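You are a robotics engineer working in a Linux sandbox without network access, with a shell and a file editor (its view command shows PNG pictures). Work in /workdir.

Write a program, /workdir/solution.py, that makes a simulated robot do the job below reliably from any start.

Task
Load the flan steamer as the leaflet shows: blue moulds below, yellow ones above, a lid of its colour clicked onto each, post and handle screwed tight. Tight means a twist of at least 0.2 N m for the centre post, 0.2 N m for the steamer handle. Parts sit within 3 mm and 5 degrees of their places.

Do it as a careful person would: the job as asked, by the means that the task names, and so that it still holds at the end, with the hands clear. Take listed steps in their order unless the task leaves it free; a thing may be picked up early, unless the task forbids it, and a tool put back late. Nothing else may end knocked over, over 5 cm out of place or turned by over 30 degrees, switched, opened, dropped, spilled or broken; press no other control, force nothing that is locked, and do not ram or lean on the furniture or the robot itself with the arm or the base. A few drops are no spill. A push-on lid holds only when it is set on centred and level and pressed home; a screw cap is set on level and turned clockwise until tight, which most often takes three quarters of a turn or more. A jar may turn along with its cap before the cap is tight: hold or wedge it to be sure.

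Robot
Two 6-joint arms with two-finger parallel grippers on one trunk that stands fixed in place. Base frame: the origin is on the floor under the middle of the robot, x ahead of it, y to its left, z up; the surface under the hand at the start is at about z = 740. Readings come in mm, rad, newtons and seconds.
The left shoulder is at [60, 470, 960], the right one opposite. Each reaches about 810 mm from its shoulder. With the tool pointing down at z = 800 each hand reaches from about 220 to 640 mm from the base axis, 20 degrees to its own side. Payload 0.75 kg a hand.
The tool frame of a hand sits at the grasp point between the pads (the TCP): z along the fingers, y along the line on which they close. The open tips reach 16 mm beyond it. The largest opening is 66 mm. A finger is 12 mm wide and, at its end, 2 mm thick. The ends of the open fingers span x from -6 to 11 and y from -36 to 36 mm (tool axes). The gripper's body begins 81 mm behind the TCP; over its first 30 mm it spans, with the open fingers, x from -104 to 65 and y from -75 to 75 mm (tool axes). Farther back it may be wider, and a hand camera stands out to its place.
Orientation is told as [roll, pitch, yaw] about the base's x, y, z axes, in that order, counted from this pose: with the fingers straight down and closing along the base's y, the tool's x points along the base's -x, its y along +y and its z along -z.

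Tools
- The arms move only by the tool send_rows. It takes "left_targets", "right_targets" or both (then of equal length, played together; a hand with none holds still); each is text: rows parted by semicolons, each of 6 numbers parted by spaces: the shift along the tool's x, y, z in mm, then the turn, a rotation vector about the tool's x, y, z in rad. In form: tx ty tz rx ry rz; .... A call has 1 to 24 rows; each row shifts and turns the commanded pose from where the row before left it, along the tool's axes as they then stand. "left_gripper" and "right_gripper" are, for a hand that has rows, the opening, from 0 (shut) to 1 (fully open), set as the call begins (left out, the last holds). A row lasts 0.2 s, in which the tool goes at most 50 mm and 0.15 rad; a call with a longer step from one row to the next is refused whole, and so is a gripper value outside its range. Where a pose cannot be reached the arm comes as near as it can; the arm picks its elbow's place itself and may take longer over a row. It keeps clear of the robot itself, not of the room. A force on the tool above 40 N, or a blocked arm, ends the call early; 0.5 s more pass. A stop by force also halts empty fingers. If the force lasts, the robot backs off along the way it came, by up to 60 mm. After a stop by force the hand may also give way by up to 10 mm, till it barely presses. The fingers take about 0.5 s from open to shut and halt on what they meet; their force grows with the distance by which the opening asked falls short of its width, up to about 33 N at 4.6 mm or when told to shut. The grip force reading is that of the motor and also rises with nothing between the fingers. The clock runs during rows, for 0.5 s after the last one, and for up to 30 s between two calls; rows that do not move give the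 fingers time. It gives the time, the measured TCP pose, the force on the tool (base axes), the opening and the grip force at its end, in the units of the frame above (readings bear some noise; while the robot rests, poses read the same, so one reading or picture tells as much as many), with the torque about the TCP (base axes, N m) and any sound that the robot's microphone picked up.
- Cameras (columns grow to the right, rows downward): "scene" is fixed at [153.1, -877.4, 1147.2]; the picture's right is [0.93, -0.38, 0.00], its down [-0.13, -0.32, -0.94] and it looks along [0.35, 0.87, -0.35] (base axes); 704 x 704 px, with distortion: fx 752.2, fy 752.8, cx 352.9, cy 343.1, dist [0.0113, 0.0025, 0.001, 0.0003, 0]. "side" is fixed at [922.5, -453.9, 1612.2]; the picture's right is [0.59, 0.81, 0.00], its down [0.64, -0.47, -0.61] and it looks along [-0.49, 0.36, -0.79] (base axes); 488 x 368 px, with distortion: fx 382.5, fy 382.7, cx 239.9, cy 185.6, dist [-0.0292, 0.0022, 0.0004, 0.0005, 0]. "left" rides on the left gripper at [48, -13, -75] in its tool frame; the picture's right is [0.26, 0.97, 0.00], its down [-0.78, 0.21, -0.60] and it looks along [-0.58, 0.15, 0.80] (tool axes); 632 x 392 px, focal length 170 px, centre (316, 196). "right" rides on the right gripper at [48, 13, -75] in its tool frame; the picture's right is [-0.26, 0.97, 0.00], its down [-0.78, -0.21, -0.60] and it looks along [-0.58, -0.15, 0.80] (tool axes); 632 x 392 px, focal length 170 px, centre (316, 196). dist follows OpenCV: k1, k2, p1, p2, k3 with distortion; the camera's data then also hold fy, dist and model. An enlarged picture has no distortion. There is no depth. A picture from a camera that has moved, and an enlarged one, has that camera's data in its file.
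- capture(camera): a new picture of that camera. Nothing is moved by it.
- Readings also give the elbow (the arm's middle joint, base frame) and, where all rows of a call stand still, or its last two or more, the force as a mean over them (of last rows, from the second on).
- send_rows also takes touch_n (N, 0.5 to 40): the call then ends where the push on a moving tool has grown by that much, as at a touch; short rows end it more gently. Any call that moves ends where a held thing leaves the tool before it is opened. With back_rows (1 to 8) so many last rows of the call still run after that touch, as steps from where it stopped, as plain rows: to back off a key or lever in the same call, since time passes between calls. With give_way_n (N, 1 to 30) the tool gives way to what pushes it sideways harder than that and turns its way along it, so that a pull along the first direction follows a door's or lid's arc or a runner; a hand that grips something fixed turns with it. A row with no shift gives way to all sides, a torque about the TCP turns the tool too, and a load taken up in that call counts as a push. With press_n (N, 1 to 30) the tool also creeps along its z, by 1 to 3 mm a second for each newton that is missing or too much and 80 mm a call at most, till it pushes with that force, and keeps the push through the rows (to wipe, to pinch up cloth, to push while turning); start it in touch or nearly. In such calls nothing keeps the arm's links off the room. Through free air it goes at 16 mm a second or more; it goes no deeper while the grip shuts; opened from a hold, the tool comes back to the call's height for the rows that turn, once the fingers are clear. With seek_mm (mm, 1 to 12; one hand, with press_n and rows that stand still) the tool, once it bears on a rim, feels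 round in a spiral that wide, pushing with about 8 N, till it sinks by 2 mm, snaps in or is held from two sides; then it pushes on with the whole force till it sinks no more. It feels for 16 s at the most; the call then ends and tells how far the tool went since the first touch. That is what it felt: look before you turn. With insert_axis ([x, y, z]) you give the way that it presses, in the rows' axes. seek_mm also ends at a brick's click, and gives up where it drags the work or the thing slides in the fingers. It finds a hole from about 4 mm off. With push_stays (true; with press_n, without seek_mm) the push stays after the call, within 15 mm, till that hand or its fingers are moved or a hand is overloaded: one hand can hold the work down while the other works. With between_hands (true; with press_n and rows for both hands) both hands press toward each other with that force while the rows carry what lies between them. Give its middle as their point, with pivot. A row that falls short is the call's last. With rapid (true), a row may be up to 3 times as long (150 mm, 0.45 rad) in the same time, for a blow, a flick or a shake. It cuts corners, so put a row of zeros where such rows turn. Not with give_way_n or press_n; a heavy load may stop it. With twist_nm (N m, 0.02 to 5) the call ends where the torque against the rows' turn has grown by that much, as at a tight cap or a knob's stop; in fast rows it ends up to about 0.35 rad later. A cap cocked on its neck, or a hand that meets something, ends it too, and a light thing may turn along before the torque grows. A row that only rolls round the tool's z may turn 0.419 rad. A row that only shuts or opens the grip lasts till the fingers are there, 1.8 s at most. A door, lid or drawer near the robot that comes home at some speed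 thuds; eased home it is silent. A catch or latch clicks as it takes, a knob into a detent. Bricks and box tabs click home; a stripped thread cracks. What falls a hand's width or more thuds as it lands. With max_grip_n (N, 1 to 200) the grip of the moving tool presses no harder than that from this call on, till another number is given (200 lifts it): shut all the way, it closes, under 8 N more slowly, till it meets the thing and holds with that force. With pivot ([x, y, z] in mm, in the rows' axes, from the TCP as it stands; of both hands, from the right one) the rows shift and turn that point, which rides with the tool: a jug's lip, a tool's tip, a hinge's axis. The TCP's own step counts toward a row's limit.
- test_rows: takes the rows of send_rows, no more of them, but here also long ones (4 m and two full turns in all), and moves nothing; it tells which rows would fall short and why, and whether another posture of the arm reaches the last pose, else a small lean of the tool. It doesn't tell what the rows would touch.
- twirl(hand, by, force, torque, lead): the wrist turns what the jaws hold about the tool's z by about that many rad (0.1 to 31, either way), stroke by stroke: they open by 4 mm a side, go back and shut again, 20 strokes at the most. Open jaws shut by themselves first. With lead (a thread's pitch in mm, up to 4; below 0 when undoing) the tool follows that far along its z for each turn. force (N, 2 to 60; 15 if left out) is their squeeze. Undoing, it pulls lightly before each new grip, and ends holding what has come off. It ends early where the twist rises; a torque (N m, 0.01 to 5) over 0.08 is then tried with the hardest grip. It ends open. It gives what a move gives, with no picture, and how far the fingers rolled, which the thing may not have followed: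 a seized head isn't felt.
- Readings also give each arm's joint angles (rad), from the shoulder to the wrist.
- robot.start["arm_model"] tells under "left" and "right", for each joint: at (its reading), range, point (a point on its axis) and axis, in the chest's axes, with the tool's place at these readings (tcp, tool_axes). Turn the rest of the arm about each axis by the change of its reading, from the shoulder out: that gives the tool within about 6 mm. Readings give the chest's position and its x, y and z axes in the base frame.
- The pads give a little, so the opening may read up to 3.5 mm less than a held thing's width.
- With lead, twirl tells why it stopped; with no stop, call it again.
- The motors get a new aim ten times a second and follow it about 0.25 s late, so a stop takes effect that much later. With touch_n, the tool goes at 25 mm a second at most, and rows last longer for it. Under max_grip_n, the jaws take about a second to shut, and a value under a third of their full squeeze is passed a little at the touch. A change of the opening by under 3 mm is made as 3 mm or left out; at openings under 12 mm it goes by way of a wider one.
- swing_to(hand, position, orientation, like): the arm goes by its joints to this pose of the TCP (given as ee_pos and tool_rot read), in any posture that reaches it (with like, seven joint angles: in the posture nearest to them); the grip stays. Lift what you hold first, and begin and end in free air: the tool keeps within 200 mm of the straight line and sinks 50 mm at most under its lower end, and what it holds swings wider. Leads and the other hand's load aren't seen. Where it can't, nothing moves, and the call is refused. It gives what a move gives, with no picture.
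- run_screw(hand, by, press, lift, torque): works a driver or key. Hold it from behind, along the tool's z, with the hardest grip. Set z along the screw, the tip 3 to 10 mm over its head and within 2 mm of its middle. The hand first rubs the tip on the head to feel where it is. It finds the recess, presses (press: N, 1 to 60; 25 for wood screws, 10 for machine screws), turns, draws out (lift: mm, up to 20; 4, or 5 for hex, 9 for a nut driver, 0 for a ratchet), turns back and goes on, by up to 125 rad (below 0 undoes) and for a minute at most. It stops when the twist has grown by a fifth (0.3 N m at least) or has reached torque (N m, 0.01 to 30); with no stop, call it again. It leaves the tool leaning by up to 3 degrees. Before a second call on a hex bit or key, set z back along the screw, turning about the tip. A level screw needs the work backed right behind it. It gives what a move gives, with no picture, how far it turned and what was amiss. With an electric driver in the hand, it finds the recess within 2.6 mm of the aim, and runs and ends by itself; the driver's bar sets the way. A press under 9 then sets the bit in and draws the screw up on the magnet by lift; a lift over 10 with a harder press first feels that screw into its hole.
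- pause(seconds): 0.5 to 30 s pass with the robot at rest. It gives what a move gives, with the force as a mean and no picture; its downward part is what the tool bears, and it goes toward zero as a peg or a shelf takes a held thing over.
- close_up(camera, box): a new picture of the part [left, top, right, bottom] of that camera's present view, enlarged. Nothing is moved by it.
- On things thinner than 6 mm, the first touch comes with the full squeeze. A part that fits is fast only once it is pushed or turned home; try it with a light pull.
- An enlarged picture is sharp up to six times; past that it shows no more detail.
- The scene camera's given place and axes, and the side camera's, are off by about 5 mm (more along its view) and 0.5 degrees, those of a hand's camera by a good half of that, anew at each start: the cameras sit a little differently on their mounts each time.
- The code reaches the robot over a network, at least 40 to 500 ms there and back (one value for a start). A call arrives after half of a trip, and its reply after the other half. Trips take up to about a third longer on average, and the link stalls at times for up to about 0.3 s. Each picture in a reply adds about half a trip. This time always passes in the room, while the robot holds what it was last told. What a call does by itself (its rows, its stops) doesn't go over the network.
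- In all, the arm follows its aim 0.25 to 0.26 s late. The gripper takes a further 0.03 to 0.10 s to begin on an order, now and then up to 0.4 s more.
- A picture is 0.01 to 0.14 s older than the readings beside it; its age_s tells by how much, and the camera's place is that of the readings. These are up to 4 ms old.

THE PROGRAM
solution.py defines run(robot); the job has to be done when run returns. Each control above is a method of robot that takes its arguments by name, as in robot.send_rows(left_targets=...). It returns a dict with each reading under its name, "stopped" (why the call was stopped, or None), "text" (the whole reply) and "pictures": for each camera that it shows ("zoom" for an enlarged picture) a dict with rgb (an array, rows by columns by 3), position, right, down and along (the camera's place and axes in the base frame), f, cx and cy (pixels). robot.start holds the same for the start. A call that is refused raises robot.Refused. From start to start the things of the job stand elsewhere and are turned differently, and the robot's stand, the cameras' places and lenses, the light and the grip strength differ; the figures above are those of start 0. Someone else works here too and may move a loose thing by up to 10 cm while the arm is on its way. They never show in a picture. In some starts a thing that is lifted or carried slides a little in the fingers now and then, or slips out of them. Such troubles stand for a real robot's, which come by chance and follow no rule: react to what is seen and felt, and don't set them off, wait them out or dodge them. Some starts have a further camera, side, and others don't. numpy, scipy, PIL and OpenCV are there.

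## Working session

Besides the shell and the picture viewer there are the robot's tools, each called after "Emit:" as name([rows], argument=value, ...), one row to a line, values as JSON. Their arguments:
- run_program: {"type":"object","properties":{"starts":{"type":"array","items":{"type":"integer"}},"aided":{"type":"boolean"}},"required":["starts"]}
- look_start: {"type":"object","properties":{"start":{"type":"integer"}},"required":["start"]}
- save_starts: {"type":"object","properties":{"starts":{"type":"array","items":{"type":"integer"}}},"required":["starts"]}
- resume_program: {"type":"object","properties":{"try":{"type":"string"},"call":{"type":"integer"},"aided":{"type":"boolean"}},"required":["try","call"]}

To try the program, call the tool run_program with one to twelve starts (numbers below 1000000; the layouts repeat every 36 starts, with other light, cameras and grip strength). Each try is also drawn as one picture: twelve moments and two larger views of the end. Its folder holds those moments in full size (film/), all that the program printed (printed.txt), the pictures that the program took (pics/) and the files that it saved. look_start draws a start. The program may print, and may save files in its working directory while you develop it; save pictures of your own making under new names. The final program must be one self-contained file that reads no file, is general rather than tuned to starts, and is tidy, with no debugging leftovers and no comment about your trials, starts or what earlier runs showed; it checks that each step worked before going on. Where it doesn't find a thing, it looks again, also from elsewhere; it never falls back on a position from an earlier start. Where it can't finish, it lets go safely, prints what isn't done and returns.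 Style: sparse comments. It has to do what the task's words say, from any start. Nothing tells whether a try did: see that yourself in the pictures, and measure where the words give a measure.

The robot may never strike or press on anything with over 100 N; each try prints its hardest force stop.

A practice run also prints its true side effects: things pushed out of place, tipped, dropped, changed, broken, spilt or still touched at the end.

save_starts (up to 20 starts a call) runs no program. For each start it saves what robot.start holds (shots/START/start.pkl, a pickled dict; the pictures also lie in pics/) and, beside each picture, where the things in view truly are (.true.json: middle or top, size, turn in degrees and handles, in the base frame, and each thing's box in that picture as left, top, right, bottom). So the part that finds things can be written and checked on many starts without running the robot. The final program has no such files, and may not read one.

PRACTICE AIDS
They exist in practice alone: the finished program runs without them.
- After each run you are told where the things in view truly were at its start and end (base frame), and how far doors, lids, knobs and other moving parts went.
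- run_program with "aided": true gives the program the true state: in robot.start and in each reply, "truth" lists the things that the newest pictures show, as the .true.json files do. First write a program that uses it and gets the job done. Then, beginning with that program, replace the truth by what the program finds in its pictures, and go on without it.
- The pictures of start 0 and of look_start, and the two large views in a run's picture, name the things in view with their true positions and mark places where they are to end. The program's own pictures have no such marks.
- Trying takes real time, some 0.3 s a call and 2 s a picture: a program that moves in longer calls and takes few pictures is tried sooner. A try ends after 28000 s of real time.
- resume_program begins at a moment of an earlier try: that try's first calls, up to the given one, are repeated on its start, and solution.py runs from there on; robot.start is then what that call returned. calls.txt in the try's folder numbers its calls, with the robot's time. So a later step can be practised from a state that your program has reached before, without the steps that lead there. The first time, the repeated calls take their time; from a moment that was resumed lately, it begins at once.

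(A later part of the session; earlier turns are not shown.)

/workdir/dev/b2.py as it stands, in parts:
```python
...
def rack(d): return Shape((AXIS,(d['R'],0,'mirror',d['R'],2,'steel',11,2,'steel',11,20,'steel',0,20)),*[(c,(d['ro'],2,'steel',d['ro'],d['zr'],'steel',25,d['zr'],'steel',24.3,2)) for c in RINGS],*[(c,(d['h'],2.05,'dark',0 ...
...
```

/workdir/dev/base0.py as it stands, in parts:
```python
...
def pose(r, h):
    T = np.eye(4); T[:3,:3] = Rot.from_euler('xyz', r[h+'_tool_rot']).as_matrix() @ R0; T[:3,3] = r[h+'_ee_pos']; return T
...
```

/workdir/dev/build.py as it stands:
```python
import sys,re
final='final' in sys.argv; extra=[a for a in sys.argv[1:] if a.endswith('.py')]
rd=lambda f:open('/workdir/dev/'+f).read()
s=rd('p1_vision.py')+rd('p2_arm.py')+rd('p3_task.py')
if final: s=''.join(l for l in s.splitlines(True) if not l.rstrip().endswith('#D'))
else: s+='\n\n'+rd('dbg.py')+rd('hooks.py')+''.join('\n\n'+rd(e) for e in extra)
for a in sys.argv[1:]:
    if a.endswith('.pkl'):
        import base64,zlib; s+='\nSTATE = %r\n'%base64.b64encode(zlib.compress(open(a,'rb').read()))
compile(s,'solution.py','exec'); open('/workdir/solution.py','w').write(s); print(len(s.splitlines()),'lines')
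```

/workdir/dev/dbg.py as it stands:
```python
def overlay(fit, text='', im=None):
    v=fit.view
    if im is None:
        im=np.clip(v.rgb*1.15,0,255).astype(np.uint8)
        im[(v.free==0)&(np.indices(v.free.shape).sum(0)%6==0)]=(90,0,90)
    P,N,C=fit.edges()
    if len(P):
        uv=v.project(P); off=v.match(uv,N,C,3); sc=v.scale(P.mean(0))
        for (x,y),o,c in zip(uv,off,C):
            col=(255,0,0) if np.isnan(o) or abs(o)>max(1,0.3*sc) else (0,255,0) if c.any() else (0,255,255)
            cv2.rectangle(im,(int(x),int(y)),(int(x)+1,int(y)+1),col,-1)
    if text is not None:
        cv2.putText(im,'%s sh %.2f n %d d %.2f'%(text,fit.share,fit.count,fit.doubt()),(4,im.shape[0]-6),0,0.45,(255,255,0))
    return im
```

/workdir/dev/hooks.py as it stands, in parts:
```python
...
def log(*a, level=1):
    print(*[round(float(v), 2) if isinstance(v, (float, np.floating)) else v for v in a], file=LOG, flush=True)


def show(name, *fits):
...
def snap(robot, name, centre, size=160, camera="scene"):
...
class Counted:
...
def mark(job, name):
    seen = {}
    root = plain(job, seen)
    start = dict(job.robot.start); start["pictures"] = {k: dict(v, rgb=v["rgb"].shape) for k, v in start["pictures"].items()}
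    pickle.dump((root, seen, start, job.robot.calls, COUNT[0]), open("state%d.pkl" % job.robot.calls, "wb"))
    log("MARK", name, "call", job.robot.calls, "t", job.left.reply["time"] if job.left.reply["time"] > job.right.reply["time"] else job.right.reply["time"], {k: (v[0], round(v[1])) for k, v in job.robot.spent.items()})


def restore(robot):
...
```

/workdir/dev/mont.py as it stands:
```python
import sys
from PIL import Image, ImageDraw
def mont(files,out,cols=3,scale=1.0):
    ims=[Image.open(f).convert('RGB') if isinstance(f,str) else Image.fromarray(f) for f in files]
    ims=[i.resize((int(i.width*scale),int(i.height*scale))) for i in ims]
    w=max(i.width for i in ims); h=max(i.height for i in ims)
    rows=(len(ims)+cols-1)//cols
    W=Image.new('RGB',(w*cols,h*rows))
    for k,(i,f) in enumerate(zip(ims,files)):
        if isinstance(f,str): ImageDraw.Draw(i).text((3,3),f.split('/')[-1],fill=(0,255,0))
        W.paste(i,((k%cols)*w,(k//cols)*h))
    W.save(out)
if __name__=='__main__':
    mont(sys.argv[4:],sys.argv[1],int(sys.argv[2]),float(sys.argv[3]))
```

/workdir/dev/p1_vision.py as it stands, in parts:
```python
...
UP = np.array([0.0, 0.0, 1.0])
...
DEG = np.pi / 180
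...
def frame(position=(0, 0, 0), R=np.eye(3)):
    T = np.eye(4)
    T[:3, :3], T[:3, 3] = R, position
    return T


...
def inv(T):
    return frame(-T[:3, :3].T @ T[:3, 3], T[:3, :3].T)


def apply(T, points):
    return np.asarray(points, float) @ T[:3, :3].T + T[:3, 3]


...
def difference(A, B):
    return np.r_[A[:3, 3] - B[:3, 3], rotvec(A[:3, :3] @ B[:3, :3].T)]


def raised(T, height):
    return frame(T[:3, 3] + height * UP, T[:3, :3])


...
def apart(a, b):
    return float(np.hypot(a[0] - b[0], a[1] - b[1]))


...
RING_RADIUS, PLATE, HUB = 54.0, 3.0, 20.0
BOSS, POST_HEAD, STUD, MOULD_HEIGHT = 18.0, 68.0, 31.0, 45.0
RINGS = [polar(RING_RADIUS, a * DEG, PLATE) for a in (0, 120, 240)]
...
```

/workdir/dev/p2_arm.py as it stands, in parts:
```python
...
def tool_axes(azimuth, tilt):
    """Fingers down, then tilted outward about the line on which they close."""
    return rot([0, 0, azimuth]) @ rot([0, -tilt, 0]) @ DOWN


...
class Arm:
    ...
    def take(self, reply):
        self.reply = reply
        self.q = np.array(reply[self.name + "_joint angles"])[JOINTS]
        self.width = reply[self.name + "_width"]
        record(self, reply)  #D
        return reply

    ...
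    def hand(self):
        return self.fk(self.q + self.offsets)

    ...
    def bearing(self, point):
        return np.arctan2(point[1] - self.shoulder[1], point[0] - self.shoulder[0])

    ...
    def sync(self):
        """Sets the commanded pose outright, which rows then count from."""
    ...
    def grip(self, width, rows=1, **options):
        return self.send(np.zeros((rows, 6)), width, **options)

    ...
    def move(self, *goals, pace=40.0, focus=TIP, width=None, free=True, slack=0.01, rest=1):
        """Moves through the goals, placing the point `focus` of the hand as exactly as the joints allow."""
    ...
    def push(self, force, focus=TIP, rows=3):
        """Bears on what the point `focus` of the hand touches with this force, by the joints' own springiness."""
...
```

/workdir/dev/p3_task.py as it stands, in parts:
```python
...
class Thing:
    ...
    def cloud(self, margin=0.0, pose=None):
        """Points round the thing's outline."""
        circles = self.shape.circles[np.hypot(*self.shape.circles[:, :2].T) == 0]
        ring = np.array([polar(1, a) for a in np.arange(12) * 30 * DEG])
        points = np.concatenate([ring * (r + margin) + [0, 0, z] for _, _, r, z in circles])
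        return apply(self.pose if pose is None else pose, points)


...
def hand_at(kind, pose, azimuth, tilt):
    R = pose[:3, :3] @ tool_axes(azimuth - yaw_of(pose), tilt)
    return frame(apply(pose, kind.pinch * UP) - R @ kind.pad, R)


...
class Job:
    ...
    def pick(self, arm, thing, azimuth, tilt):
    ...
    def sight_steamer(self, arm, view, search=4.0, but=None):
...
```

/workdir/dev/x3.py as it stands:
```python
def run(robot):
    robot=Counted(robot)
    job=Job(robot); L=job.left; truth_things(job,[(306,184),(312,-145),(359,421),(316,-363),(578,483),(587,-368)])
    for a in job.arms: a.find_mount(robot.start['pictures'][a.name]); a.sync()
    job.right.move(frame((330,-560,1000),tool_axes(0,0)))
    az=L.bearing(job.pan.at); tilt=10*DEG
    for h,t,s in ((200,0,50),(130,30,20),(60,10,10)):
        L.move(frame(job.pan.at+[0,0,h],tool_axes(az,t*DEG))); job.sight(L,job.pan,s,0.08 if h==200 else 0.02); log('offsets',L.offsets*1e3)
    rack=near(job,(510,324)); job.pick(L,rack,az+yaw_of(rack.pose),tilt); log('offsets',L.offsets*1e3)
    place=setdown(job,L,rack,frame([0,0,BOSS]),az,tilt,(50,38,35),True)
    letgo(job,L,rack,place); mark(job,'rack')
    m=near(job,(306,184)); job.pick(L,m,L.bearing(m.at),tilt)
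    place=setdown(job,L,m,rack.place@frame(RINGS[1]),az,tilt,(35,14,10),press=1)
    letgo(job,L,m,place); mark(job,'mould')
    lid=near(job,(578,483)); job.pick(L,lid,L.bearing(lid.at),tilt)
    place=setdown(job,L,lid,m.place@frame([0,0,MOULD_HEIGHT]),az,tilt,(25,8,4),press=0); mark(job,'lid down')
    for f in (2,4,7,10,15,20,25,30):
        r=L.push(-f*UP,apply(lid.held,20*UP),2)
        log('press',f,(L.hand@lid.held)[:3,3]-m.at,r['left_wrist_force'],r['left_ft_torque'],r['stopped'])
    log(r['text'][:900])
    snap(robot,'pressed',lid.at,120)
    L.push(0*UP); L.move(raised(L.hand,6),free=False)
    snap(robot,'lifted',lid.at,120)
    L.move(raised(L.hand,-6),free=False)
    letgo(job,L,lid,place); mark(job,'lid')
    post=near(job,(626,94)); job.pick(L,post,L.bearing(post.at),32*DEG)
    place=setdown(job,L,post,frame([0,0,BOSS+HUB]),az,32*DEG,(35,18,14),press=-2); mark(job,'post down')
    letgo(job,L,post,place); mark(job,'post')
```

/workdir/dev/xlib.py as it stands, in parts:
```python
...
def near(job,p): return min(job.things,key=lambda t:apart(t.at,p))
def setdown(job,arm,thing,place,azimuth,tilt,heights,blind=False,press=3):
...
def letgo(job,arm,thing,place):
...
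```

```bash
cd /workdir/runs/013_start0; cat log.txt | cut -c1-220 | tail -42; cd /workdir/dev; python mont.py /tmp/m.jpg 3 0.7 $(ls ../runs/013_start0/v0*.jpg | tail -12 | head -6)
```

```text
OFF 38 [ 0.1 -1.9 36.7 -0.1 -0.4  0.1]
  move l 2 [-0.8 -0.2 -1.1] dq [0. 2. 0. 3. 0. 0.] by [-2.  1.  4.  0.  0.  0.] F [1.0, -1.9, 0.7]
  v010 held rack | [446.4  91.9 792.2] lean 0.1 yaw 0.7 sh 0.96 n 232
   slid [-0. -0.  0. -0. -0. -0.] w 21.1
OFF 35 [-0.8 -0.2 33.9  0.1  0.   0.2]
  move l 6 [0.8 1.  2.7] dq [-2. -6.  1. -2.  4.  0.] by [ -1.  66.  13.   0. -80.   0.] F [-0.5, 0.9, 7.2]
  v011 held rack | [448.   93.2 758.1] lean 0.1 yaw 0.8 sh 0.99 n 156
   slid [ 0.1 -0.1 -0.   0.1  0.1  0. ] w 21.1
DOWN [ 0.7  1.  -0.3  0.1 -0.   0.4] 
  move l 4 [ 0.4 -0.   1.3] dq [ 0. -3.  1. -2. -1.  2.] by [  0. -78. -20.   0.  98.   0.] F [-1.0, 0.0, -3.3]
  v013 steamer | [448.4  92.4 740.4] lean 0.1 yaw 0.4 sh 0.86 n 149
  v014 placed | [448.2  92.7 758.3] lean 0.2 yaw 0.9 sh 0.93 n 221
PLACED [ 0.   0.2  0.1  0.1 -0.1  0.5]
[('steamer pan', [440.0, 80.0, 764.0], -90.0, 0, [740.0, 789.0]), ('flan rack', [440.0, 80.0, 768.0], -90.0, 0, [758.0, 778.0])]
MARK rack call 31 t 29.8 {'swing_to': (2, 2), 'send_rows': (15, 35), 'close_up': (12, 16), 'capture': (2, 2)}
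  move l 6 [4.  0.6 3.5] dq [-10.  -6.  -6.   4.   5. -12.] by [  87. -495.  765.    0. -275.   26.] F [4.7, -3.8, -1.6]
  v016 sight blue mould | [313.1 193.5 740.6] lean 0.2 yaw 1.0 sh 0.93 n 247
  move l 4 [1.2 0.3 1.7] dq [ -5.  -6.   2.   7.  -3. -15.] by [ -21.   87.   47.    0. -130.  -31.] F [1.0, -1.3, 2.5]
  v017 sight blue mould | [312.4 194.  740.4] lean 0.1 yaw 1.0 sh 0.98 n 343
pick off [ 1.7  0.2  1.8 -0.4 -0.2 -0.3]
  move l 3 [ 0.8 -0.   1.6] dq [-0. -6.  4. -5. -6. -4.] by [  4.  67.   9.   0. -69.  17.] F [2.3, -0.1, 1.9]
  v018 sight blue mould | [311.9 193.8 740.7] lean 0.1 yaw 1.0 sh 0.98 n 324
pick off [ 1.1  0.4  1.3 -0.4 -0.3  0.1]
gripped 54.9 32.4
  move l 3 [ 0.1 -1.4  0.4] dq [ 2.  0. -2.  0. -1.  1.] by [  0. -67. -11.   0.  78.   0.] F [-0.2, 0.5, -3.4]
  v019 held blue mould | [312.9 194.  765.2] lean 1.0 yaw 0.9 sh 0.17 n 285
   slid [ 0.9  1.8  0.7  0.4 -0.6 -0.1] w 55.7
  TEXT 39.0 ['stopped in row 1 (left hand): the held thing left the tool; the commanded pose is now the measured one'] ['stopped in row 1 (left hand)']
  v020 held blue mould | [311.7 196.1 770. ] lean 1.0 yaw 0.9 sh 0.11 n 199
   slid [ 2.7  2.3 -0.6  1.   0.1 -0.2] w 0.0
  v021 steamer | [450.8  95.1 740.1] lean 0.1 yaw 0.3 sh 0.18 n 17
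OFF 35 [-108.8   53.5    8.7   -0.1    0.    -3.4]
  move l 12 [ 2.2 -6.7  7. ] dq [  6.  -7. -12.   2.   1.   2.] by [ -90.  277. -510.    0.  233.  -33.] F [-5.1, 5.4, 0.8]
  v022 held blue mould | [424.6 134.7 783.4] lean 1.0 yaw 3.9 sh 0.06 n 154
   slid [ 0.1  3.  -1.1 -0.5  0.5  0.1] w 0.0
  v023 steamer | [447.6  91.9 740.5] lean 0.2 yaw 0.3 sh 0.74 n 241
OFF 14 [ 2.8 -6.1 20.9 -0.6 -0.8 -0.3]
  move l 3 [ 1.9 -4.6  4.3] dq [  4.  -2. -11.   0.   2.   0.] by [ -5.  13.  16.   0. -12.   0.] F [0.0, 0.4, 1.9]
  v024 held blue mould | [424.9 132.2 776.9] lean 0.8 yaw 4.0 sh 0.05 n 141
   slid [-3.5  1.  -0.4 -0.   0.   0. ] w 0.0
  v025 steamer | [447.3  91.9 740. ] lean 0.3 yaw 0.3 sh 0.76 n 235
OFF 10 [ 2.2 -4.7 14.9 -0.3 -0.5 -0.3]
```

View /tmp/m.jpg

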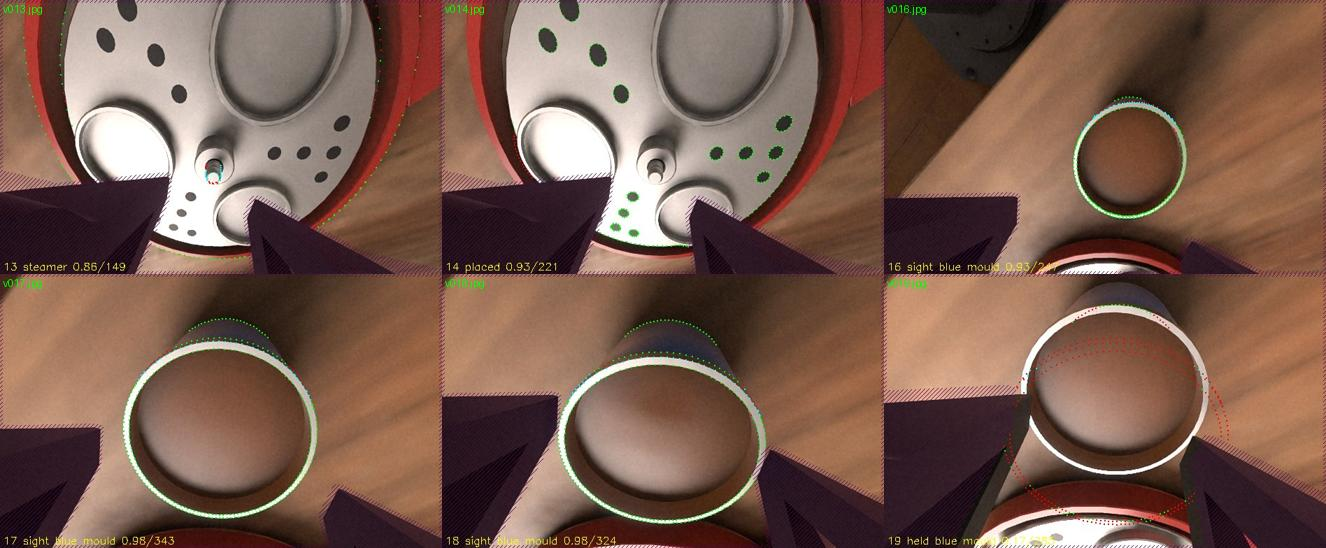

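```bash
cd /workdir/dev; python mont.py /tmp/m.jpg 3 0.85 $(for n in 1 5 9; do echo ../shots/$n/pics/*left.png; done) $(for n in 1 5 9; do echo ../shots/$n/pics/*right.png; done) $(for n in 12 14 18; do echo ../shots/$n/pics/*left.png; done)
```

```text
(no output)
```

View /tmp/m.jpg

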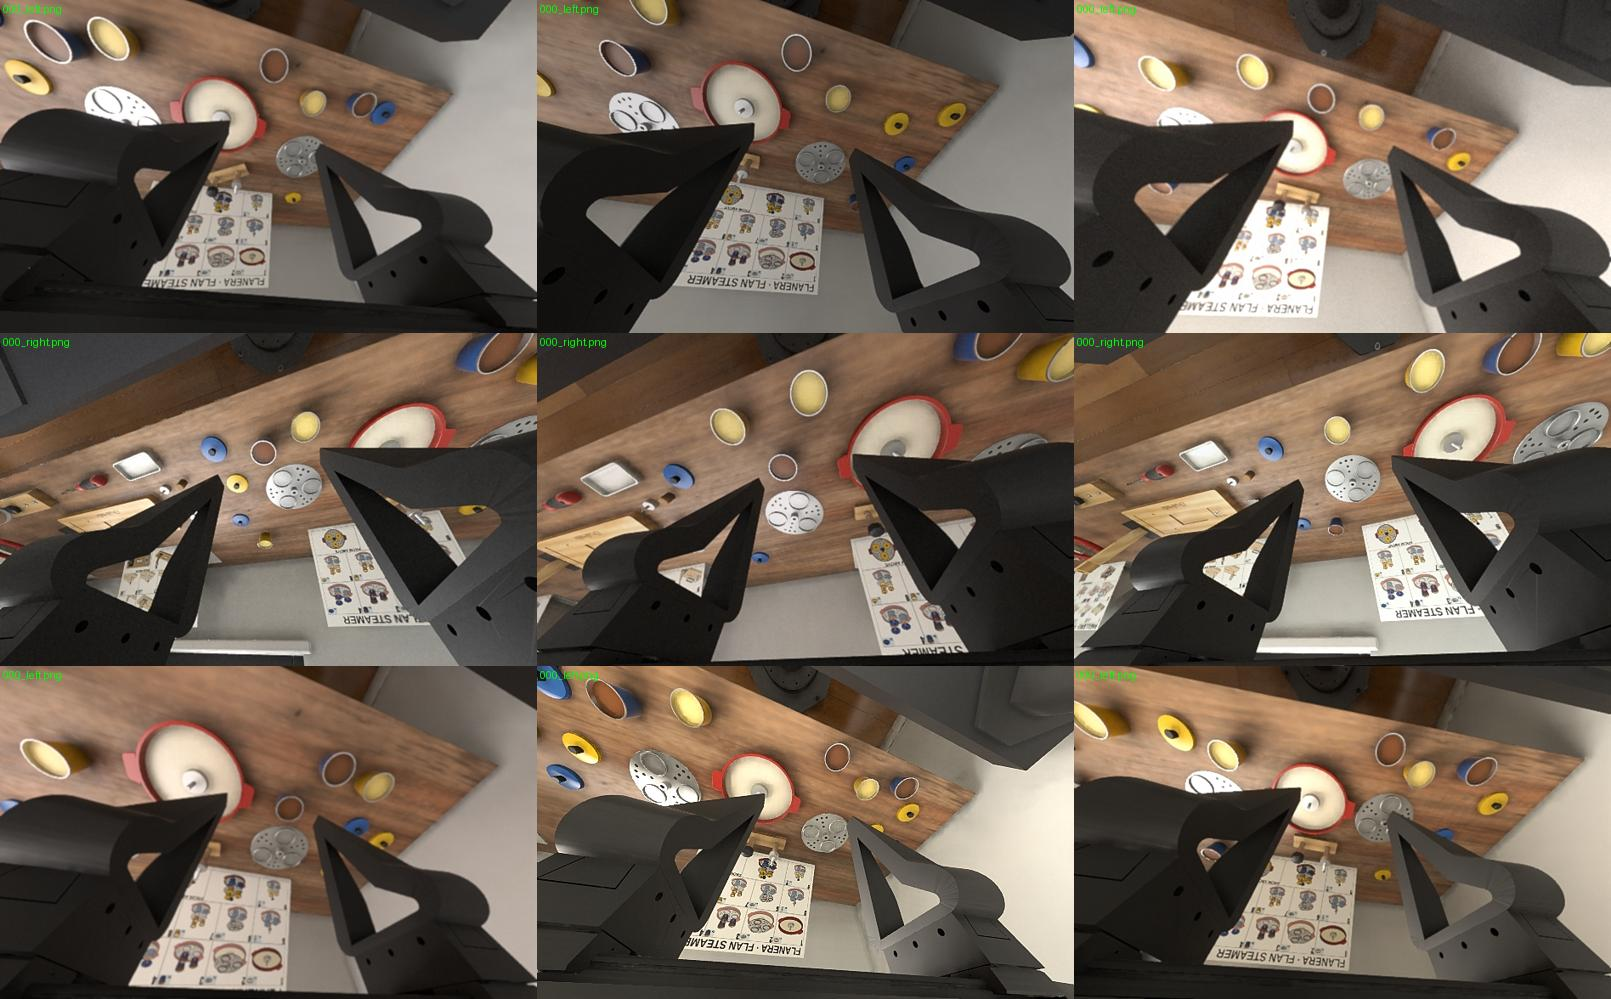

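```bash
cd /workdir/dev; python - <<'E'
s=open('x3.py').read()
a=s.index("    robot=Counted(robot)"); b=s.index("    m=near(job,(306,184))")
s=s[:a]+"    job=restore(robot); robot=job.robot; L=job.left; rack=job.stack[1]; az=L.bearing(job.pan.at); tilt=10*DEG\n"+s[b:]
open('x4.py','w').write(s)
E
python build.py xlib.py x4.py ../runs/013_start0/state31.pkl; sed -n 29,33p ../runs/013_start0/calls.txt
```

```text
942 lines
29 29.8 s send_rows
30 29.9 s close_up
31 30.1 s close_up
32 32.0 s send_rows
33 32.1 s close_up
```

Emit:
resume_program(try="013_start0", call=31, aided=true)

```text
start 0: the program crashed; ended at 45 s after 16 calls; force stops 0; side effects: none; picture: runs/014_start0/film.png
truly, at the start (base frame, mm): steamer pan middle [440.0, 80.0, 764.0], turned -90.0 degrees; flan rack middle [510.0, 324.0, 750.0], turned -89.0 degrees; flan mould middle [306.0, 184.0, 762.0], turned -89.0 degrees; flan mould middle [312.0, -145.0, 762.0], turned -89.0 degrees; flan mould middle [359.0, 421.0, 762.0], turned -58.0 degrees; flan rack middle [512.0, -170.0, 750.0], turned -5.0 degrees; flan mould middle [301.0, -53.0, 762.0], turned -88.0 degrees; flan mould middle [301.0, 326.0, 762.0], turned -92.0 degrees; flan mould middle [300.0, -240.0, 762.0], turned -73.0 degrees; flan lid middle [316.0, -363.0, 752.0], turned 139.0 degrees; flan lid middle [578.0, 483.0, 752.0], turned -174.0 degrees; flan lid middle [587.0, -368.0, 752.0], turned -104.0 degrees; centre post middle [626.0, 94.0, 803.0], turned -98.0 degrees; flan lid middle [342.0, 598.0, 752.0], turned -42.0 degrees; flan lid middle [460.0, -343.0, 752.0], turned -107.0 degrees; flan lid middle [462.0, 497.0, 752.0], turned -25.0 degrees
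truly, at the end (base frame, mm): steamer pan middle [440.0, 80.0, 764.0], turned -90.0 degrees; flan rack middle [440.0, 80.0, 768.0], turned -90.0 degrees; flan mould middle [342.0, 229.0, 765.0], turned -47.0 degrees; flan mould middle [312.0, -145.0, 762.0], turned -89.0 degrees; flan mould middle [359.0, 421.0, 762.0], turned -58.0 degrees; flan rack middle [512.0, -170.0, 750.0], turned -5.0 degrees; flan mould middle [301.0, -53.0, 762.0], turned -88.0 degrees; flan mould middle [301.0, 326.0, 762.0], turned -92.0 degrees; flan mould middle [300.0, -240.0, 762.0], turned -73.0 degrees; flan lid middle [316.0, -363.0, 752.0], turned 139.0 degrees; flan lid middle [578.0, 483.0, 752.0], turned -174.0 degrees; flan lid middle [587.0, -368.0, 752.0], turned -104.0 degrees; centre post middle [626.0, 94.0, 803.0], turned -98.0 degrees; flan lid middle [342.0, 598.0, 752.0], turned -42.0 degrees; flan lid middle [460.0, -343.0, 752.0], turned -107.0 degrees; flan lid middle [462.0, 497.0, 752.0], turned -25.0 degrees
Traceback (most recent call last):
  File "solution.py", line 925, in run
    place=setdown(job,L,m,rack.place@frame(RINGS[1]),az,tilt,(35,14,10),press=1)
  File "solution.py", line 902, in setdown
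    if arm.width<5: raise Trouble('dropped')
                    ^^^^^^^^^^^^^^^^^^^^^^^^
<run_path>.Trouble: dropped
```

```bash
cd /workdir/runs/014_start0; cat log.txt | cut -c1-220 | head -22; cd /workdir/dev; python mont.py /tmp/m.jpg 3 0.7 $(ls ../runs/014_start0/v0*.jpg | head -6) $(ls ../runs/014_start0/film/* | tail -3)
```

```text
  move l 6 [3.9 1.4 2.3] dq [-12.  -4.  -4.   6.   3. -17.] by [  87. -494.  767.    0. -275.   26.] F [3.5, -3.6, -1.6]
  v016 sight blue mould | [312.4 194.  740. ] lean 0.1 yaw 1.0 sh 0.93 n 246
  move l 4 [1.3 0.6 1.8] dq [-3. -6.  3. -2. -3. -6.] by [ -19.   85.   46.    0. -128.  -26.] F [1.0, -1.5, 3.2]
  v017 sight blue mould | [312.6 193.4 740.9] lean 0.2 yaw 1.0 sh 0.98 n 340
pick off [ 1.1  1.2  0.9 -0.2 -0.2 -0.2]
  move l 3 [0.4 0.2 1.7] dq [-2. -5.  1.  2.  2. -2.] by [  5.  66.   6.   0. -68.   0.] F [0.3, -0.7, 2.6]
  v018 sight blue mould | [312.1 193.8 740.7] lean 0.1 yaw 0.9 sh 0.98 n 323
pick off [ 0.7 -0.   1.8 -0.1 -0.1 -0.4]
gripped 54.7 33.0
  move l 3 [-0.1 -0.1 -1.3] dq [ 2.  4. -1. -7. -1.  4.] by [  0. -67. -11.   0.  78.   0.] F [-0.5, 1.6, -4.9]
  v019 held blue mould | [311.8 194.5 763.4] lean 0.3 yaw 0.7 sh 0.90 n 280
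   slid [ 0.7  0.2  0.8  0.1  0.2 -0. ] w 54.7
  TEXT 40.9 ['stopped in row 4 (left hand): the held thing left the tool; the commanded pose is now the measured one'] ['stopped in row 4 (left hand)']
  v020 held blue mould | [359.8 161.5 791.7] lean 0.9 yaw 3.8 sh 0.19 n 204
   slid [-1.5 -3.7 -1.3  0.7  0.1 -0.2] w 0.0
  v021 steamer | [446.3  92.  739.1] lean 0.7 yaw 0.4 sh 0.70 n 45
OFF 35 [-57.2  26.6  29.3  -0.4  -0.1  -2.8]
  move l 7 [ 3.3 -5.   7.9] dq [  3. -11.  -9.   0.  -1.  -4.] by [ -45.  192. -275.    0.   90.    0.] F [-6.4, 4.6, 0.8]
  v022 held blue mould | [423.8 134.9 781.7] lean 0.7 yaw 5.9 sh 0.07 n 158
   slid [ 0.3  2.3  1.1 -0.5 -0.1  0.1] w 0.0
  v023 steamer | [446.7  92.3 739.6] lean 0.1 yaw 0.2 sh 0.80 n 231
OFF 14 [ 3.  -5.6 22.1 -0.4 -0.3 -0.5]
```

View /tmp/m.jpg

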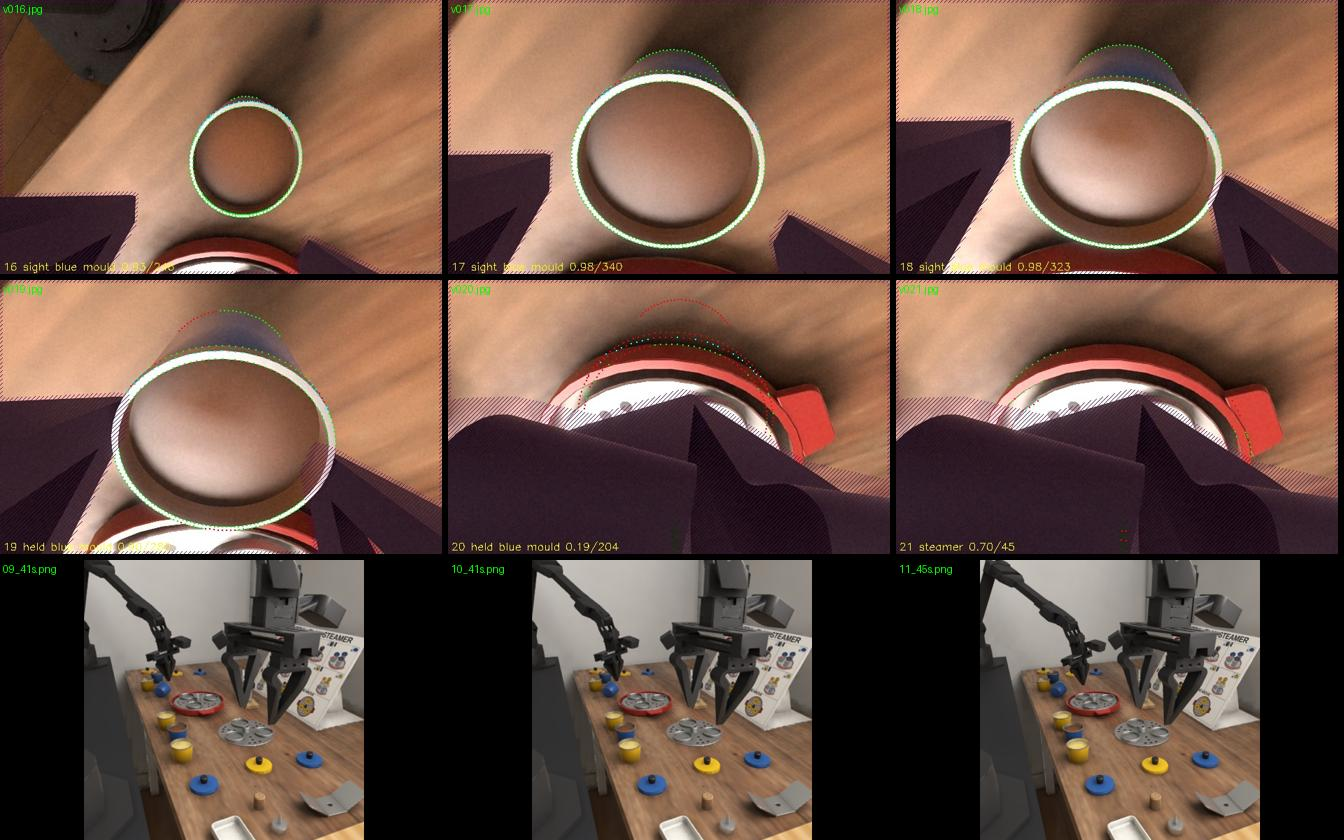

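```bash
cd /workdir/dev; cat > x5.py <<'E'
def run(robot):
    job=restore(robot); robot=job.robot; L=job.left; rack=job.stack[1]; az=L.bearing(job.pan.at); tilt=10*DEG
    L.sync()
    m=near(job,(306,184)); lid=near(job,(578,483))
    m.place=rack.place@frame(RINGS[1]); lid.place=m.place@frame([0.5,-1,40.3])
    for t in (m,lid): job.stack.append(t); t.pose=job.pan.pose@t.place
    view=L.view(job.pan.cloud(5)); job.sight_steamer(L,view,6)
    fit=job.fit(view,lid,lid.pose,spread=(3,3,0.03,0.03),search=4); show('lid',fit); lid.pose=fit.pose
    goal=hand_at(lid.kind,lid.pose,az,tilt)
    L.move(raised(goal,10),pace=15); L.move(goal,pace=10); L.grip(0,2)
    lid.held=inv(L.hand)@lid.pose
    L.move(raised(L.hand,7),free=False); r=snap(robot,'lifted',lid.at,120)
    log([(t['name'],t['foot_top_z']) for t in r.get('truth',[]) if apart(t['centre'],job.pan.at)<100])
    L.move(raised(L.hand,-6),free=False)
    for f in (2,5,10,15,20,25,30):
        r=L.push(-f*UP,apply(lid.held,20*UP),2)
        log('press',f,(L.hand@lid.held)[:3,3]-m.at,r['left_wrist_force'],r['left_ft_torque'],r['stopped'])
    log(r['text'][:700]); snap(robot,'pressed',lid.at,120)
    L.push(0*UP); L.move(raised(L.hand,7),free=False)
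    r=snap(robot,'lifted',lid.at,120)
    log([(t['name'],t['foot_top_z']) for t in r.get('truth',[]) if apart(t['centre'],job.pan.at)<100])
    L.move(raised(L.hand,-7),free=False); L.grip(38,2); L.move(raised(L.hand,45)); mark(job,'lid')
    post=near(job,(626,94)); job.pick(L,post,L.bearing(post.at),32*DEG)
    place=setdown(job,L,post,frame([0,0,BOSS+HUB]),az,32*DEG,(35,18,14),press=-2); mark(job,'post down')
    letgo(job,L,post,place); mark(job,'post')
E
python build.py xlib.py x5.py ../runs/013_start0/state31.pkl; tail -2 ../runs/009_start0/calls.txt
```

```text
947 lines
80 64.6 s close_up
81 64.8 s close_up
```

Emit:
resume_program(try="009_start0", call=81, aided=true)

```text
start 0: the program ran to its end; ended at 104 s after 45 calls; force stops 0; side effects: none; picture: runs/015_start0/film.png
truly, at the start (base frame, mm): steamer pan middle [440.0, 80.0, 764.0], turned -90.0 degrees; flan rack middle [510.0, 324.0, 750.0], turned -89.0 degrees; flan mould middle [306.0, 184.0, 762.0], turned -89.0 degrees; flan mould middle [312.0, -145.0, 762.0], turned -89.0 degrees; flan mould middle [359.0, 421.0, 762.0], turned -58.0 degrees; flan rack middle [512.0, -170.0, 750.0], turned -5.0 degrees; flan mould middle [301.0, -53.0, 762.0], turned -88.0 degrees; flan mould middle [301.0, 326.0, 762.0], turned -92.0 degrees; flan mould middle [300.0, -240.0, 762.0], turned -73.0 degrees; flan lid middle [316.0, -363.0, 752.0], turned 139.0 degrees; flan lid middle [578.0, 483.0, 752.0], turned -174.0 degrees; flan lid middle [587.0, -368.0, 752.0], turned -104.0 degrees; centre post middle [626.0, 94.0, 803.0], turned -98.0 degrees; flan lid middle [342.0, 598.0, 752.0], turned -42.0 degrees; flan lid middle [460.0, -343.0, 752.0], turned -107.0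 degrees; flan lid middle [462.0, 497.0, 752.0], turned -25.0 degrees
truly, at the end (base frame, mm): steamer pan middle [439.0, 81.0, 764.0], turned -90.0 degrees; flan rack middle [440.0, 80.0, 769.0], turned -86.0 degrees; flan mould middle [408.0, 124.0, 782.0], turned -80.0 degrees; flan mould middle [312.0, -145.0, 762.0], turned -89.0 degrees; flan mould middle [359.0, 421.0, 762.0], turned -58.0 degrees; flan rack middle [512.0, -170.0, 750.0], turned -5.0 degrees; flan mould middle [301.0, -53.0, 762.0], turned -88.0 degrees; flan mould middle [301.0, 326.0, 762.0], turned -92.0 degrees; flan mould middle [300.0, -240.0, 762.0], turned -73.0 degrees; flan lid middle [316.0, -363.0, 752.0], turned 139.0 degrees; flan lid middle [407.0, 125.0, 811.0], turned 140.0 degrees; flan lid middle [587.0, -368.0, 752.0], turned -104.0 degrees; centre post middle [439.0, 81.0, 831.0], turned -106.0 degrees; flan lid middle [342.0, 598.0, 752.0], turned -42.0 degrees; flan lid middle [460.0, -343.0, 752.0], turned -107.0 degrees; flan lid middle [462.0, 497.0, 752.0], turned -25.0 degrees
```

```bash
cd /workdir/runs/015_start0; cat log.txt | cut -c1-260 | grep -v "move l\|slid" | head -60; cd /workdir/dev; python mont.py /tmp/m.jpg 4 0.55 $(ls ../runs/015_start0/s0*.jpg) $(ls ../runs/015_start0/v0*.jpg | tail -7)
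```

```text
  v016 steamer | [448.1  92.6 740. ] lean 0.5 yaw 0.2 sh 0.60 n 557
  v017 lid | [422.6 135.9 802. ] lean 0.1 yaw 0.9 sh 0.84 n 159
[('steamer pan', [740.0, 789.0]), ('flan rack', [758.0, 778.0]), ('flan mould', [761.0, 806.0]), ('flan lid', [808.0, 833.0])]
press 2 [ 1.5 -2.5 42.5] [-0.9, -1.3, 0.1] [0.02, 0.04, 0.03] None
press 5 [ 0.8 -0.9 40.8] [0.7, 1.6, 2.5] [-0.03, -0.11, -0.05] None
press 10 [-0.6  0.9 38.7] [1.0, 0.4, 9.3] [-0.04, 0.11, -0.07] None
press 15 [-1.4  2.2 37.8] [-0.6, 0.2, 16.1] [-0.14, -0.16, -0.08] None
press 20 [-1.3  3.2 37. ] [1.0, -1.2, 18.0] [-0.06, -0.15, -0.05] None
  TEXT 79.0 ['heard: snap'] ['heard']
press 25 [-3.6  4.8 32.3] [2.5, -2.0, 21.1] [-0.01, -0.1, -0.04] None
press 30 [-3.8  4.9 32.2] [1.2, 0.1, 27.1] [-0.04, -0.15, -0.07] None
time: 80.0
left_ee_pos: [411.9, 133.6, 825.9]
left_tool_rot: [-0.052, -0.131, -0.745]
left_wrist_force: [1.2, 0.1, 27.1]
left_ft_torque: [-0.04, -0.15, -0.07]
left_width: 14.2
left_gripper_force: 33.1
left_joint angles: [0.742, 0.55, 0.0, 1.588, 0.068, 0.874, -0.047]
left_elbow: [213.0, 330.1, 1185.0]
right_ee_pos: [328.8, -470.8, 1003.0]
right_tool_rot: [0.005, -0.005, 0.0]
right_wrist_force: [0.8, -0.4, -0.2]
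right_ft_torque: [0.02, -0.04, -0.02]
right_width: 65.9
right_gripper_force: 0.0
right_joint angles: [-0.007, -0.279, 0.0, 2.058, 0.007, 1.36, -0.009]
right_elbow: [33.8, -469.9, 1265.0]
left joints allow a turn about the tool's z of: [2.967, -2.967]
chest position: [-0.1, -0.1, 960.0
[('steamer pan', [740.0, 789.0]), ('flan rack', [758.0, 778.0]), ('flan mould', [761.0, 813.0]), ('flan lid', [800.0, 832.0])]
MARK lid call 54 t 85.9 {'pause': (1, 1), 'swing_to': (1, 1), 'close_up': (4, 5), 'send_rows': (17, 30)}
  v021 sight post | [635.3 109.9 751.7] lean 0.2 yaw -8.0 sh 0.63 n 166
  v022 sight post | [634.  109.4 752.3] lean 0.1 yaw -7.8 sh 0.66 n 195
pick off [ 0.7  0.1 -0.8  0.2  0.3  0.2]
  v023 sight post | [633.4 109.3 753.5] lean 0.2 yaw -7.8 sh 0.67 n 214
pick off [ 1.   0.3 -0.6 -0.1 -0.3  0.2]
gripped 28.7 32.8
  v024 held post | [632.4 107.5 778.4] lean 1.3 yaw -8.0 sh 0.64 n 179
  v025 held post | [448.3  92.2 812. ] lean 0.9 yaw -18.9 sh 0.80 n 132
  v026 steamer | [448.5  92.  740. ] lean 0.2 yaw 1.5 sh 0.45 n 324
OFF 35 [-0.3  0.1 34.   1.1  0.1 -1.5]
  v027 held post | [447.8  91.4 796.2] lean 1.8 yaw -17.8 sh 0.78 n 123
  v028 steamer | [449.7  91.3 740.9] lean 0.5 yaw 1.6 sh 0.42 n 328
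OFF 18 [-0.7 -0.8 18.3  1.   1.5 -0.4]
  v029 held post | [449.   93.7 789.1] lean 0.2 yaw -17.3 sh 0.85 n 112
  v030 steamer | [449.   91.7 740.7] lean 0.4 yaw 1.8 sh 0.38 n 334
OFF 14 [ 0.5  1.5 11.1  0.2  0.1  0.1]
  v031 held post | [447.3  93.2 780.7] lean 2.3 yaw -17.4 sh 0.77 n 94
  v032 steamer | [447.8  92.9 739.7] lean 0.6 yaw 1.9 sh 0.37 n 309
DOWN [-1.2  1.   2.8  1.6  1.6 -0. ] 
MARK post down call 72 t 100.9 {'pause': (1, 1), 'swing_to': (1, 1), 'close_up': (12, 14), 'send_rows': (26, 46), 'capture': (1, 1)}
  v034 steamer | [448.4  93.  740.9] lean 0.4 yaw 3.0 sh 0.49 n 233
  v035 placed | [448.7  92.3 780. ] lean 1.8 yaw -16.1 sh 0.79 n 139
PLACED [ 0.4 -1.2  1.2  1.4  1.3  0. ]
[('steamer pan', [439.0, 81.0, 764.0], -90.0, 0, [740.0, 789.0]), ('flan rack', [440.0, 80.0, 769.0], -86.0, 3, [753.0, 786.0]), ('flan mould', [408.0, 124.0, 782.0], -80.0, 3, [757.0, 806.0]), ('flan lid', [407.0, 125.0, 811.0], 140.0, 3, [796.0, 826.0]), ('c
MARK post call 76 t 103.9 {'pause': (1, 1), 'swing_to': (1, 1), 'close_up': (14, 16), 'send_rows': (28, 50), 'capture': (1, 1)}
```

View /tmp/m.jpg

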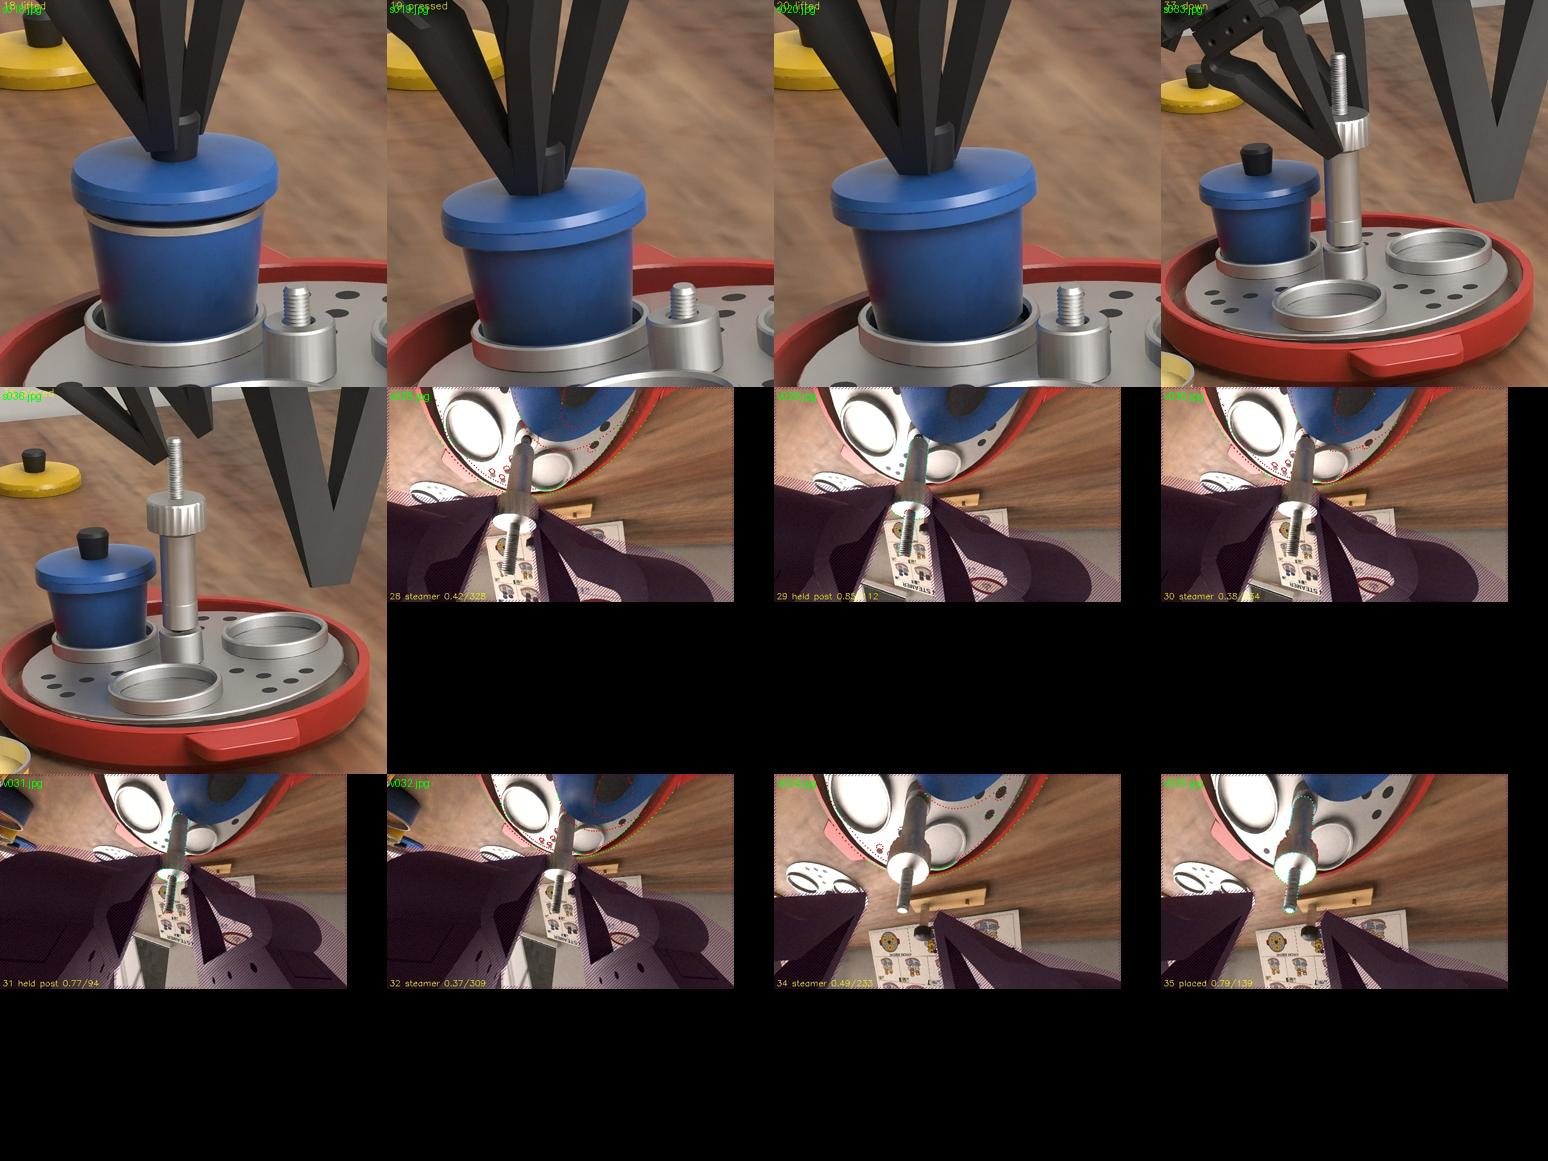

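```bash
cd /workdir/dev; tail -2 ../runs/015_start0/calls.txt; cat > x6.py <<'E'
def tr(job,name,c,size=200):
    r=snap(job.robot,name,c,size)
    log([(t['name'],t['centre'],t['yaw'],t['tilt'],t['foot_top_z']) for t in r.get('truth',[]) if apart(t['centre'],job.pan.at)<100])
def run(robot):
    job=restore(robot); robot=job.robot; L=job.left; rack=job.stack[1]; az=L.bearing(job.pan.at)
    post=job.stack[-1]
    def goal(): 
        R=tool_axes(az,0); return frame(post.at+[0,0,60]-R@np.array([0,0,8.]),R)
    L.move(raised(L.hand,20)); L.move(raised(goal(),50),pace=20)
    for h in (20,0,0):
        view=L.view(job.pan.cloud(5)); job.sight_steamer(L,view,3)
        fit=job.fit(view,post,post.pose,spread=(2,1,0.02,0.03),search=3); show('post',fit); post.pose=fit.pose
        L.move(raised(goal(),h),pace=12)
    log('off',difference(L.hand,goal())*[1,1,1,57,57,57]); tr(job,'before',post.at+[0,0,30])
    for k in range(2):
        r=robot.twirl(hand='left',by=12.0,force=30,torque=0.3,lead=1.25); L.take(r)
        log(r['text'][:500] if k==0 else '', 'off',difference(L.hand,goal())*[1,1,1,57,57,57],L.q); tr(job,'twirled',post.at+[0,0,30])
E
python build.py xlib.py x6.py ../runs/015_start0/state76.pkl
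```

```text
125 104.0 s close_up
126 104.2 s close_up
939 lines
```

Emit:
resume_program(try="015_start0", call=126, aided=true)

```text
start 0: the program ran to its end; ended at 240 s after 14 calls; force stops 0; side effects: none; picture: runs/016_start0/film.png
truly, at the start (base frame, mm): steamer pan middle [440.0, 80.0, 764.0], turned -90.0 degrees; flan rack middle [510.0, 324.0, 750.0], turned -89.0 degrees; flan mould middle [306.0, 184.0, 762.0], turned -89.0 degrees; flan mould middle [312.0, -145.0, 762.0], turned -89.0 degrees; flan mould middle [359.0, 421.0, 762.0], turned -58.0 degrees; flan rack middle [512.0, -170.0, 750.0], turned -5.0 degrees; flan mould middle [301.0, -53.0, 762.0], turned -88.0 degrees; flan mould middle [301.0, 326.0, 762.0], turned -92.0 degrees; flan mould middle [300.0, -240.0, 762.0], turned -73.0 degrees; flan lid middle [316.0, -363.0, 752.0], turned 139.0 degrees; flan lid middle [578.0, 483.0, 752.0], turned -174.0 degrees; flan lid middle [587.0, -368.0, 752.0], turned -104.0 degrees; centre post middle [626.0, 94.0, 803.0], turned -98.0 degrees; flan lid middle [342.0, 598.0, 752.0], turned -42.0 degrees; flan lid middle [460.0, -343.0, 752.0], turned -107.0 degrees; flan lid middle [462.0, 497.0, 752.0], turned -25.0 degrees
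truly, at the end (base frame, mm): steamer pan middle [438.0, 81.0, 764.0], turned -90.0 degrees; flan rack middle [438.0, 81.0, 769.0], turned -86.0 degrees; flan mould middle [407.0, 125.0, 782.0], turned -80.0 degrees; flan mould middle [312.0, -145.0, 762.0], turned -89.0 degrees; flan mould middle [359.0, 421.0, 762.0], turned -58.0 degrees; flan rack middle [512.0, -170.0, 750.0], turned -5.0 degrees; flan mould middle [301.0, -53.0, 762.0], turned -88.0 degrees; flan mould middle [301.0, 326.0, 762.0], turned -92.0 degrees; flan mould middle [300.0, -240.0, 762.0], turned -73.0 degrees; flan lid middle [316.0, -363.0, 752.0], turned 139.0 degrees; flan lid middle [407.0, 125.0, 811.0], turned 140.0 degrees; flan lid middle [587.0, -368.0, 752.0], turned -104.0 degrees; centre post middle [438.0, 81.0, 829.0], turned -152.0 degrees; flan lid middle [342.0, 598.0, 752.0], turned -42.0 degrees; flan lid middle [460.0, -343.0, 752.0], turned -107.0 degrees; flan lid middle [462.0, 497.0, 752.0], turned -25.0 degrees
```

```bash
cd /workdir/runs/016_start0; cat log.txt | cut -c1-600 | grep -v "move l\|slid\|^left_\|^right_" | head -40; tail -6 calls.txt; cd /workdir/dev; python mont.py /tmp/m.jpg 3 0.7 $(ls ../runs/016_start0/s0*.jpg)
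```

```text
  v037 steamer | [449.1  91.3 741.4] lean 0.4 yaw 4.2 sh 0.52 n 551
  v038 post | [449.4  92.6 780.1] lean 1.6 yaw -14.7 sh 0.59 n 81
  v039 steamer | [448.8  91.7 740. ] lean 0.4 yaw 4.2 sh 0.55 n 518
  v040 post | [448.9  91.9 780.5] lean 0.4 yaw -14.6 sh 0.71 n 87
  v041 steamer | [449.3  91.1 741. ] lean 0.1 yaw 4.3 sh 0.53 n 517
  v042 post | [446.6  92.9 782.6] lean 3.0 yaw -14.6 sh 0.62 n 108
off [ 1.   0.4  0.2 -0.3  0.  -0.1]
[('steamer pan', [440.0, 80.0, 764.0], -90.0, 0, [740.0, 789.0]), ('flan rack', [440.0, 79.0, 769.0], -86.0, 3, [753.0, 786.0]), ('flan mould', [409.0, 123.0, 782.0], -80.0, 3, [757.0, 806.0]), ('flan lid', [408.0, 125.0, 811.0], 140.0, 3, [796.0, 826.0]), ('centre post', [440.0, 80.0, 831.0], -108.0, 0, [782.0, 881.0])]
  TEXT 172.8 ['fingers rolled: 11.013', 'strokes: 8'] ['fingers rolled', 'strokes']
time: 172.8
[('steamer pan', [438.0, 82.0, 764.0], -90.0, 0, [740.0, 789.0]), ('flan rack', [439.0, 81.0, 769.0], -86.0, 3, [753.0, 785.0]), ('flan mould', [408.0, 125.0, 782.0], -80.0, 3, [758.0, 806.0]), ('flan lid', [407.0, 126.0, 811.0], 140.0, 3, [796.0, 825.0]), ('centre post', [438.0, 82.0, 829.0], -14.0, 0, [780.0, 879.0])]
  TEXT 239.9 ['fingers rolled: 2.443', 'strokes: 4'] ['fingers rolled', 'strokes']
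 off [  -1.6   -2.4  -10.1    0.6   -0.2 -173.8] [ 0.8  0.8  1.1  0.1  1.3 -3.1]
[('steamer pan', [438.0, 81.0, 764.0], -90.0, 0, [740.0, 789.0]), ('flan rack', [438.0, 81.0, 769.0], -86.0, 2, [755.0, 783.0]), ('flan mould', [407.0, 125.0, 782.0], -80.0, 2, [759.0, 806.0]), ('flan lid', [407.0, 125.0, 811.0], 140.0, 2, [798.0, 825.0]), ('centre post', [438.0, 81.0, 829.0], -152.0, 0, [779.0, 878.0])]
135 112.6 s send_rows
136 112.7 s close_up
137 172.8 s twirl
138 172.9 s close_up
139 239.9 s twirl
140 239.9 s close_up
```

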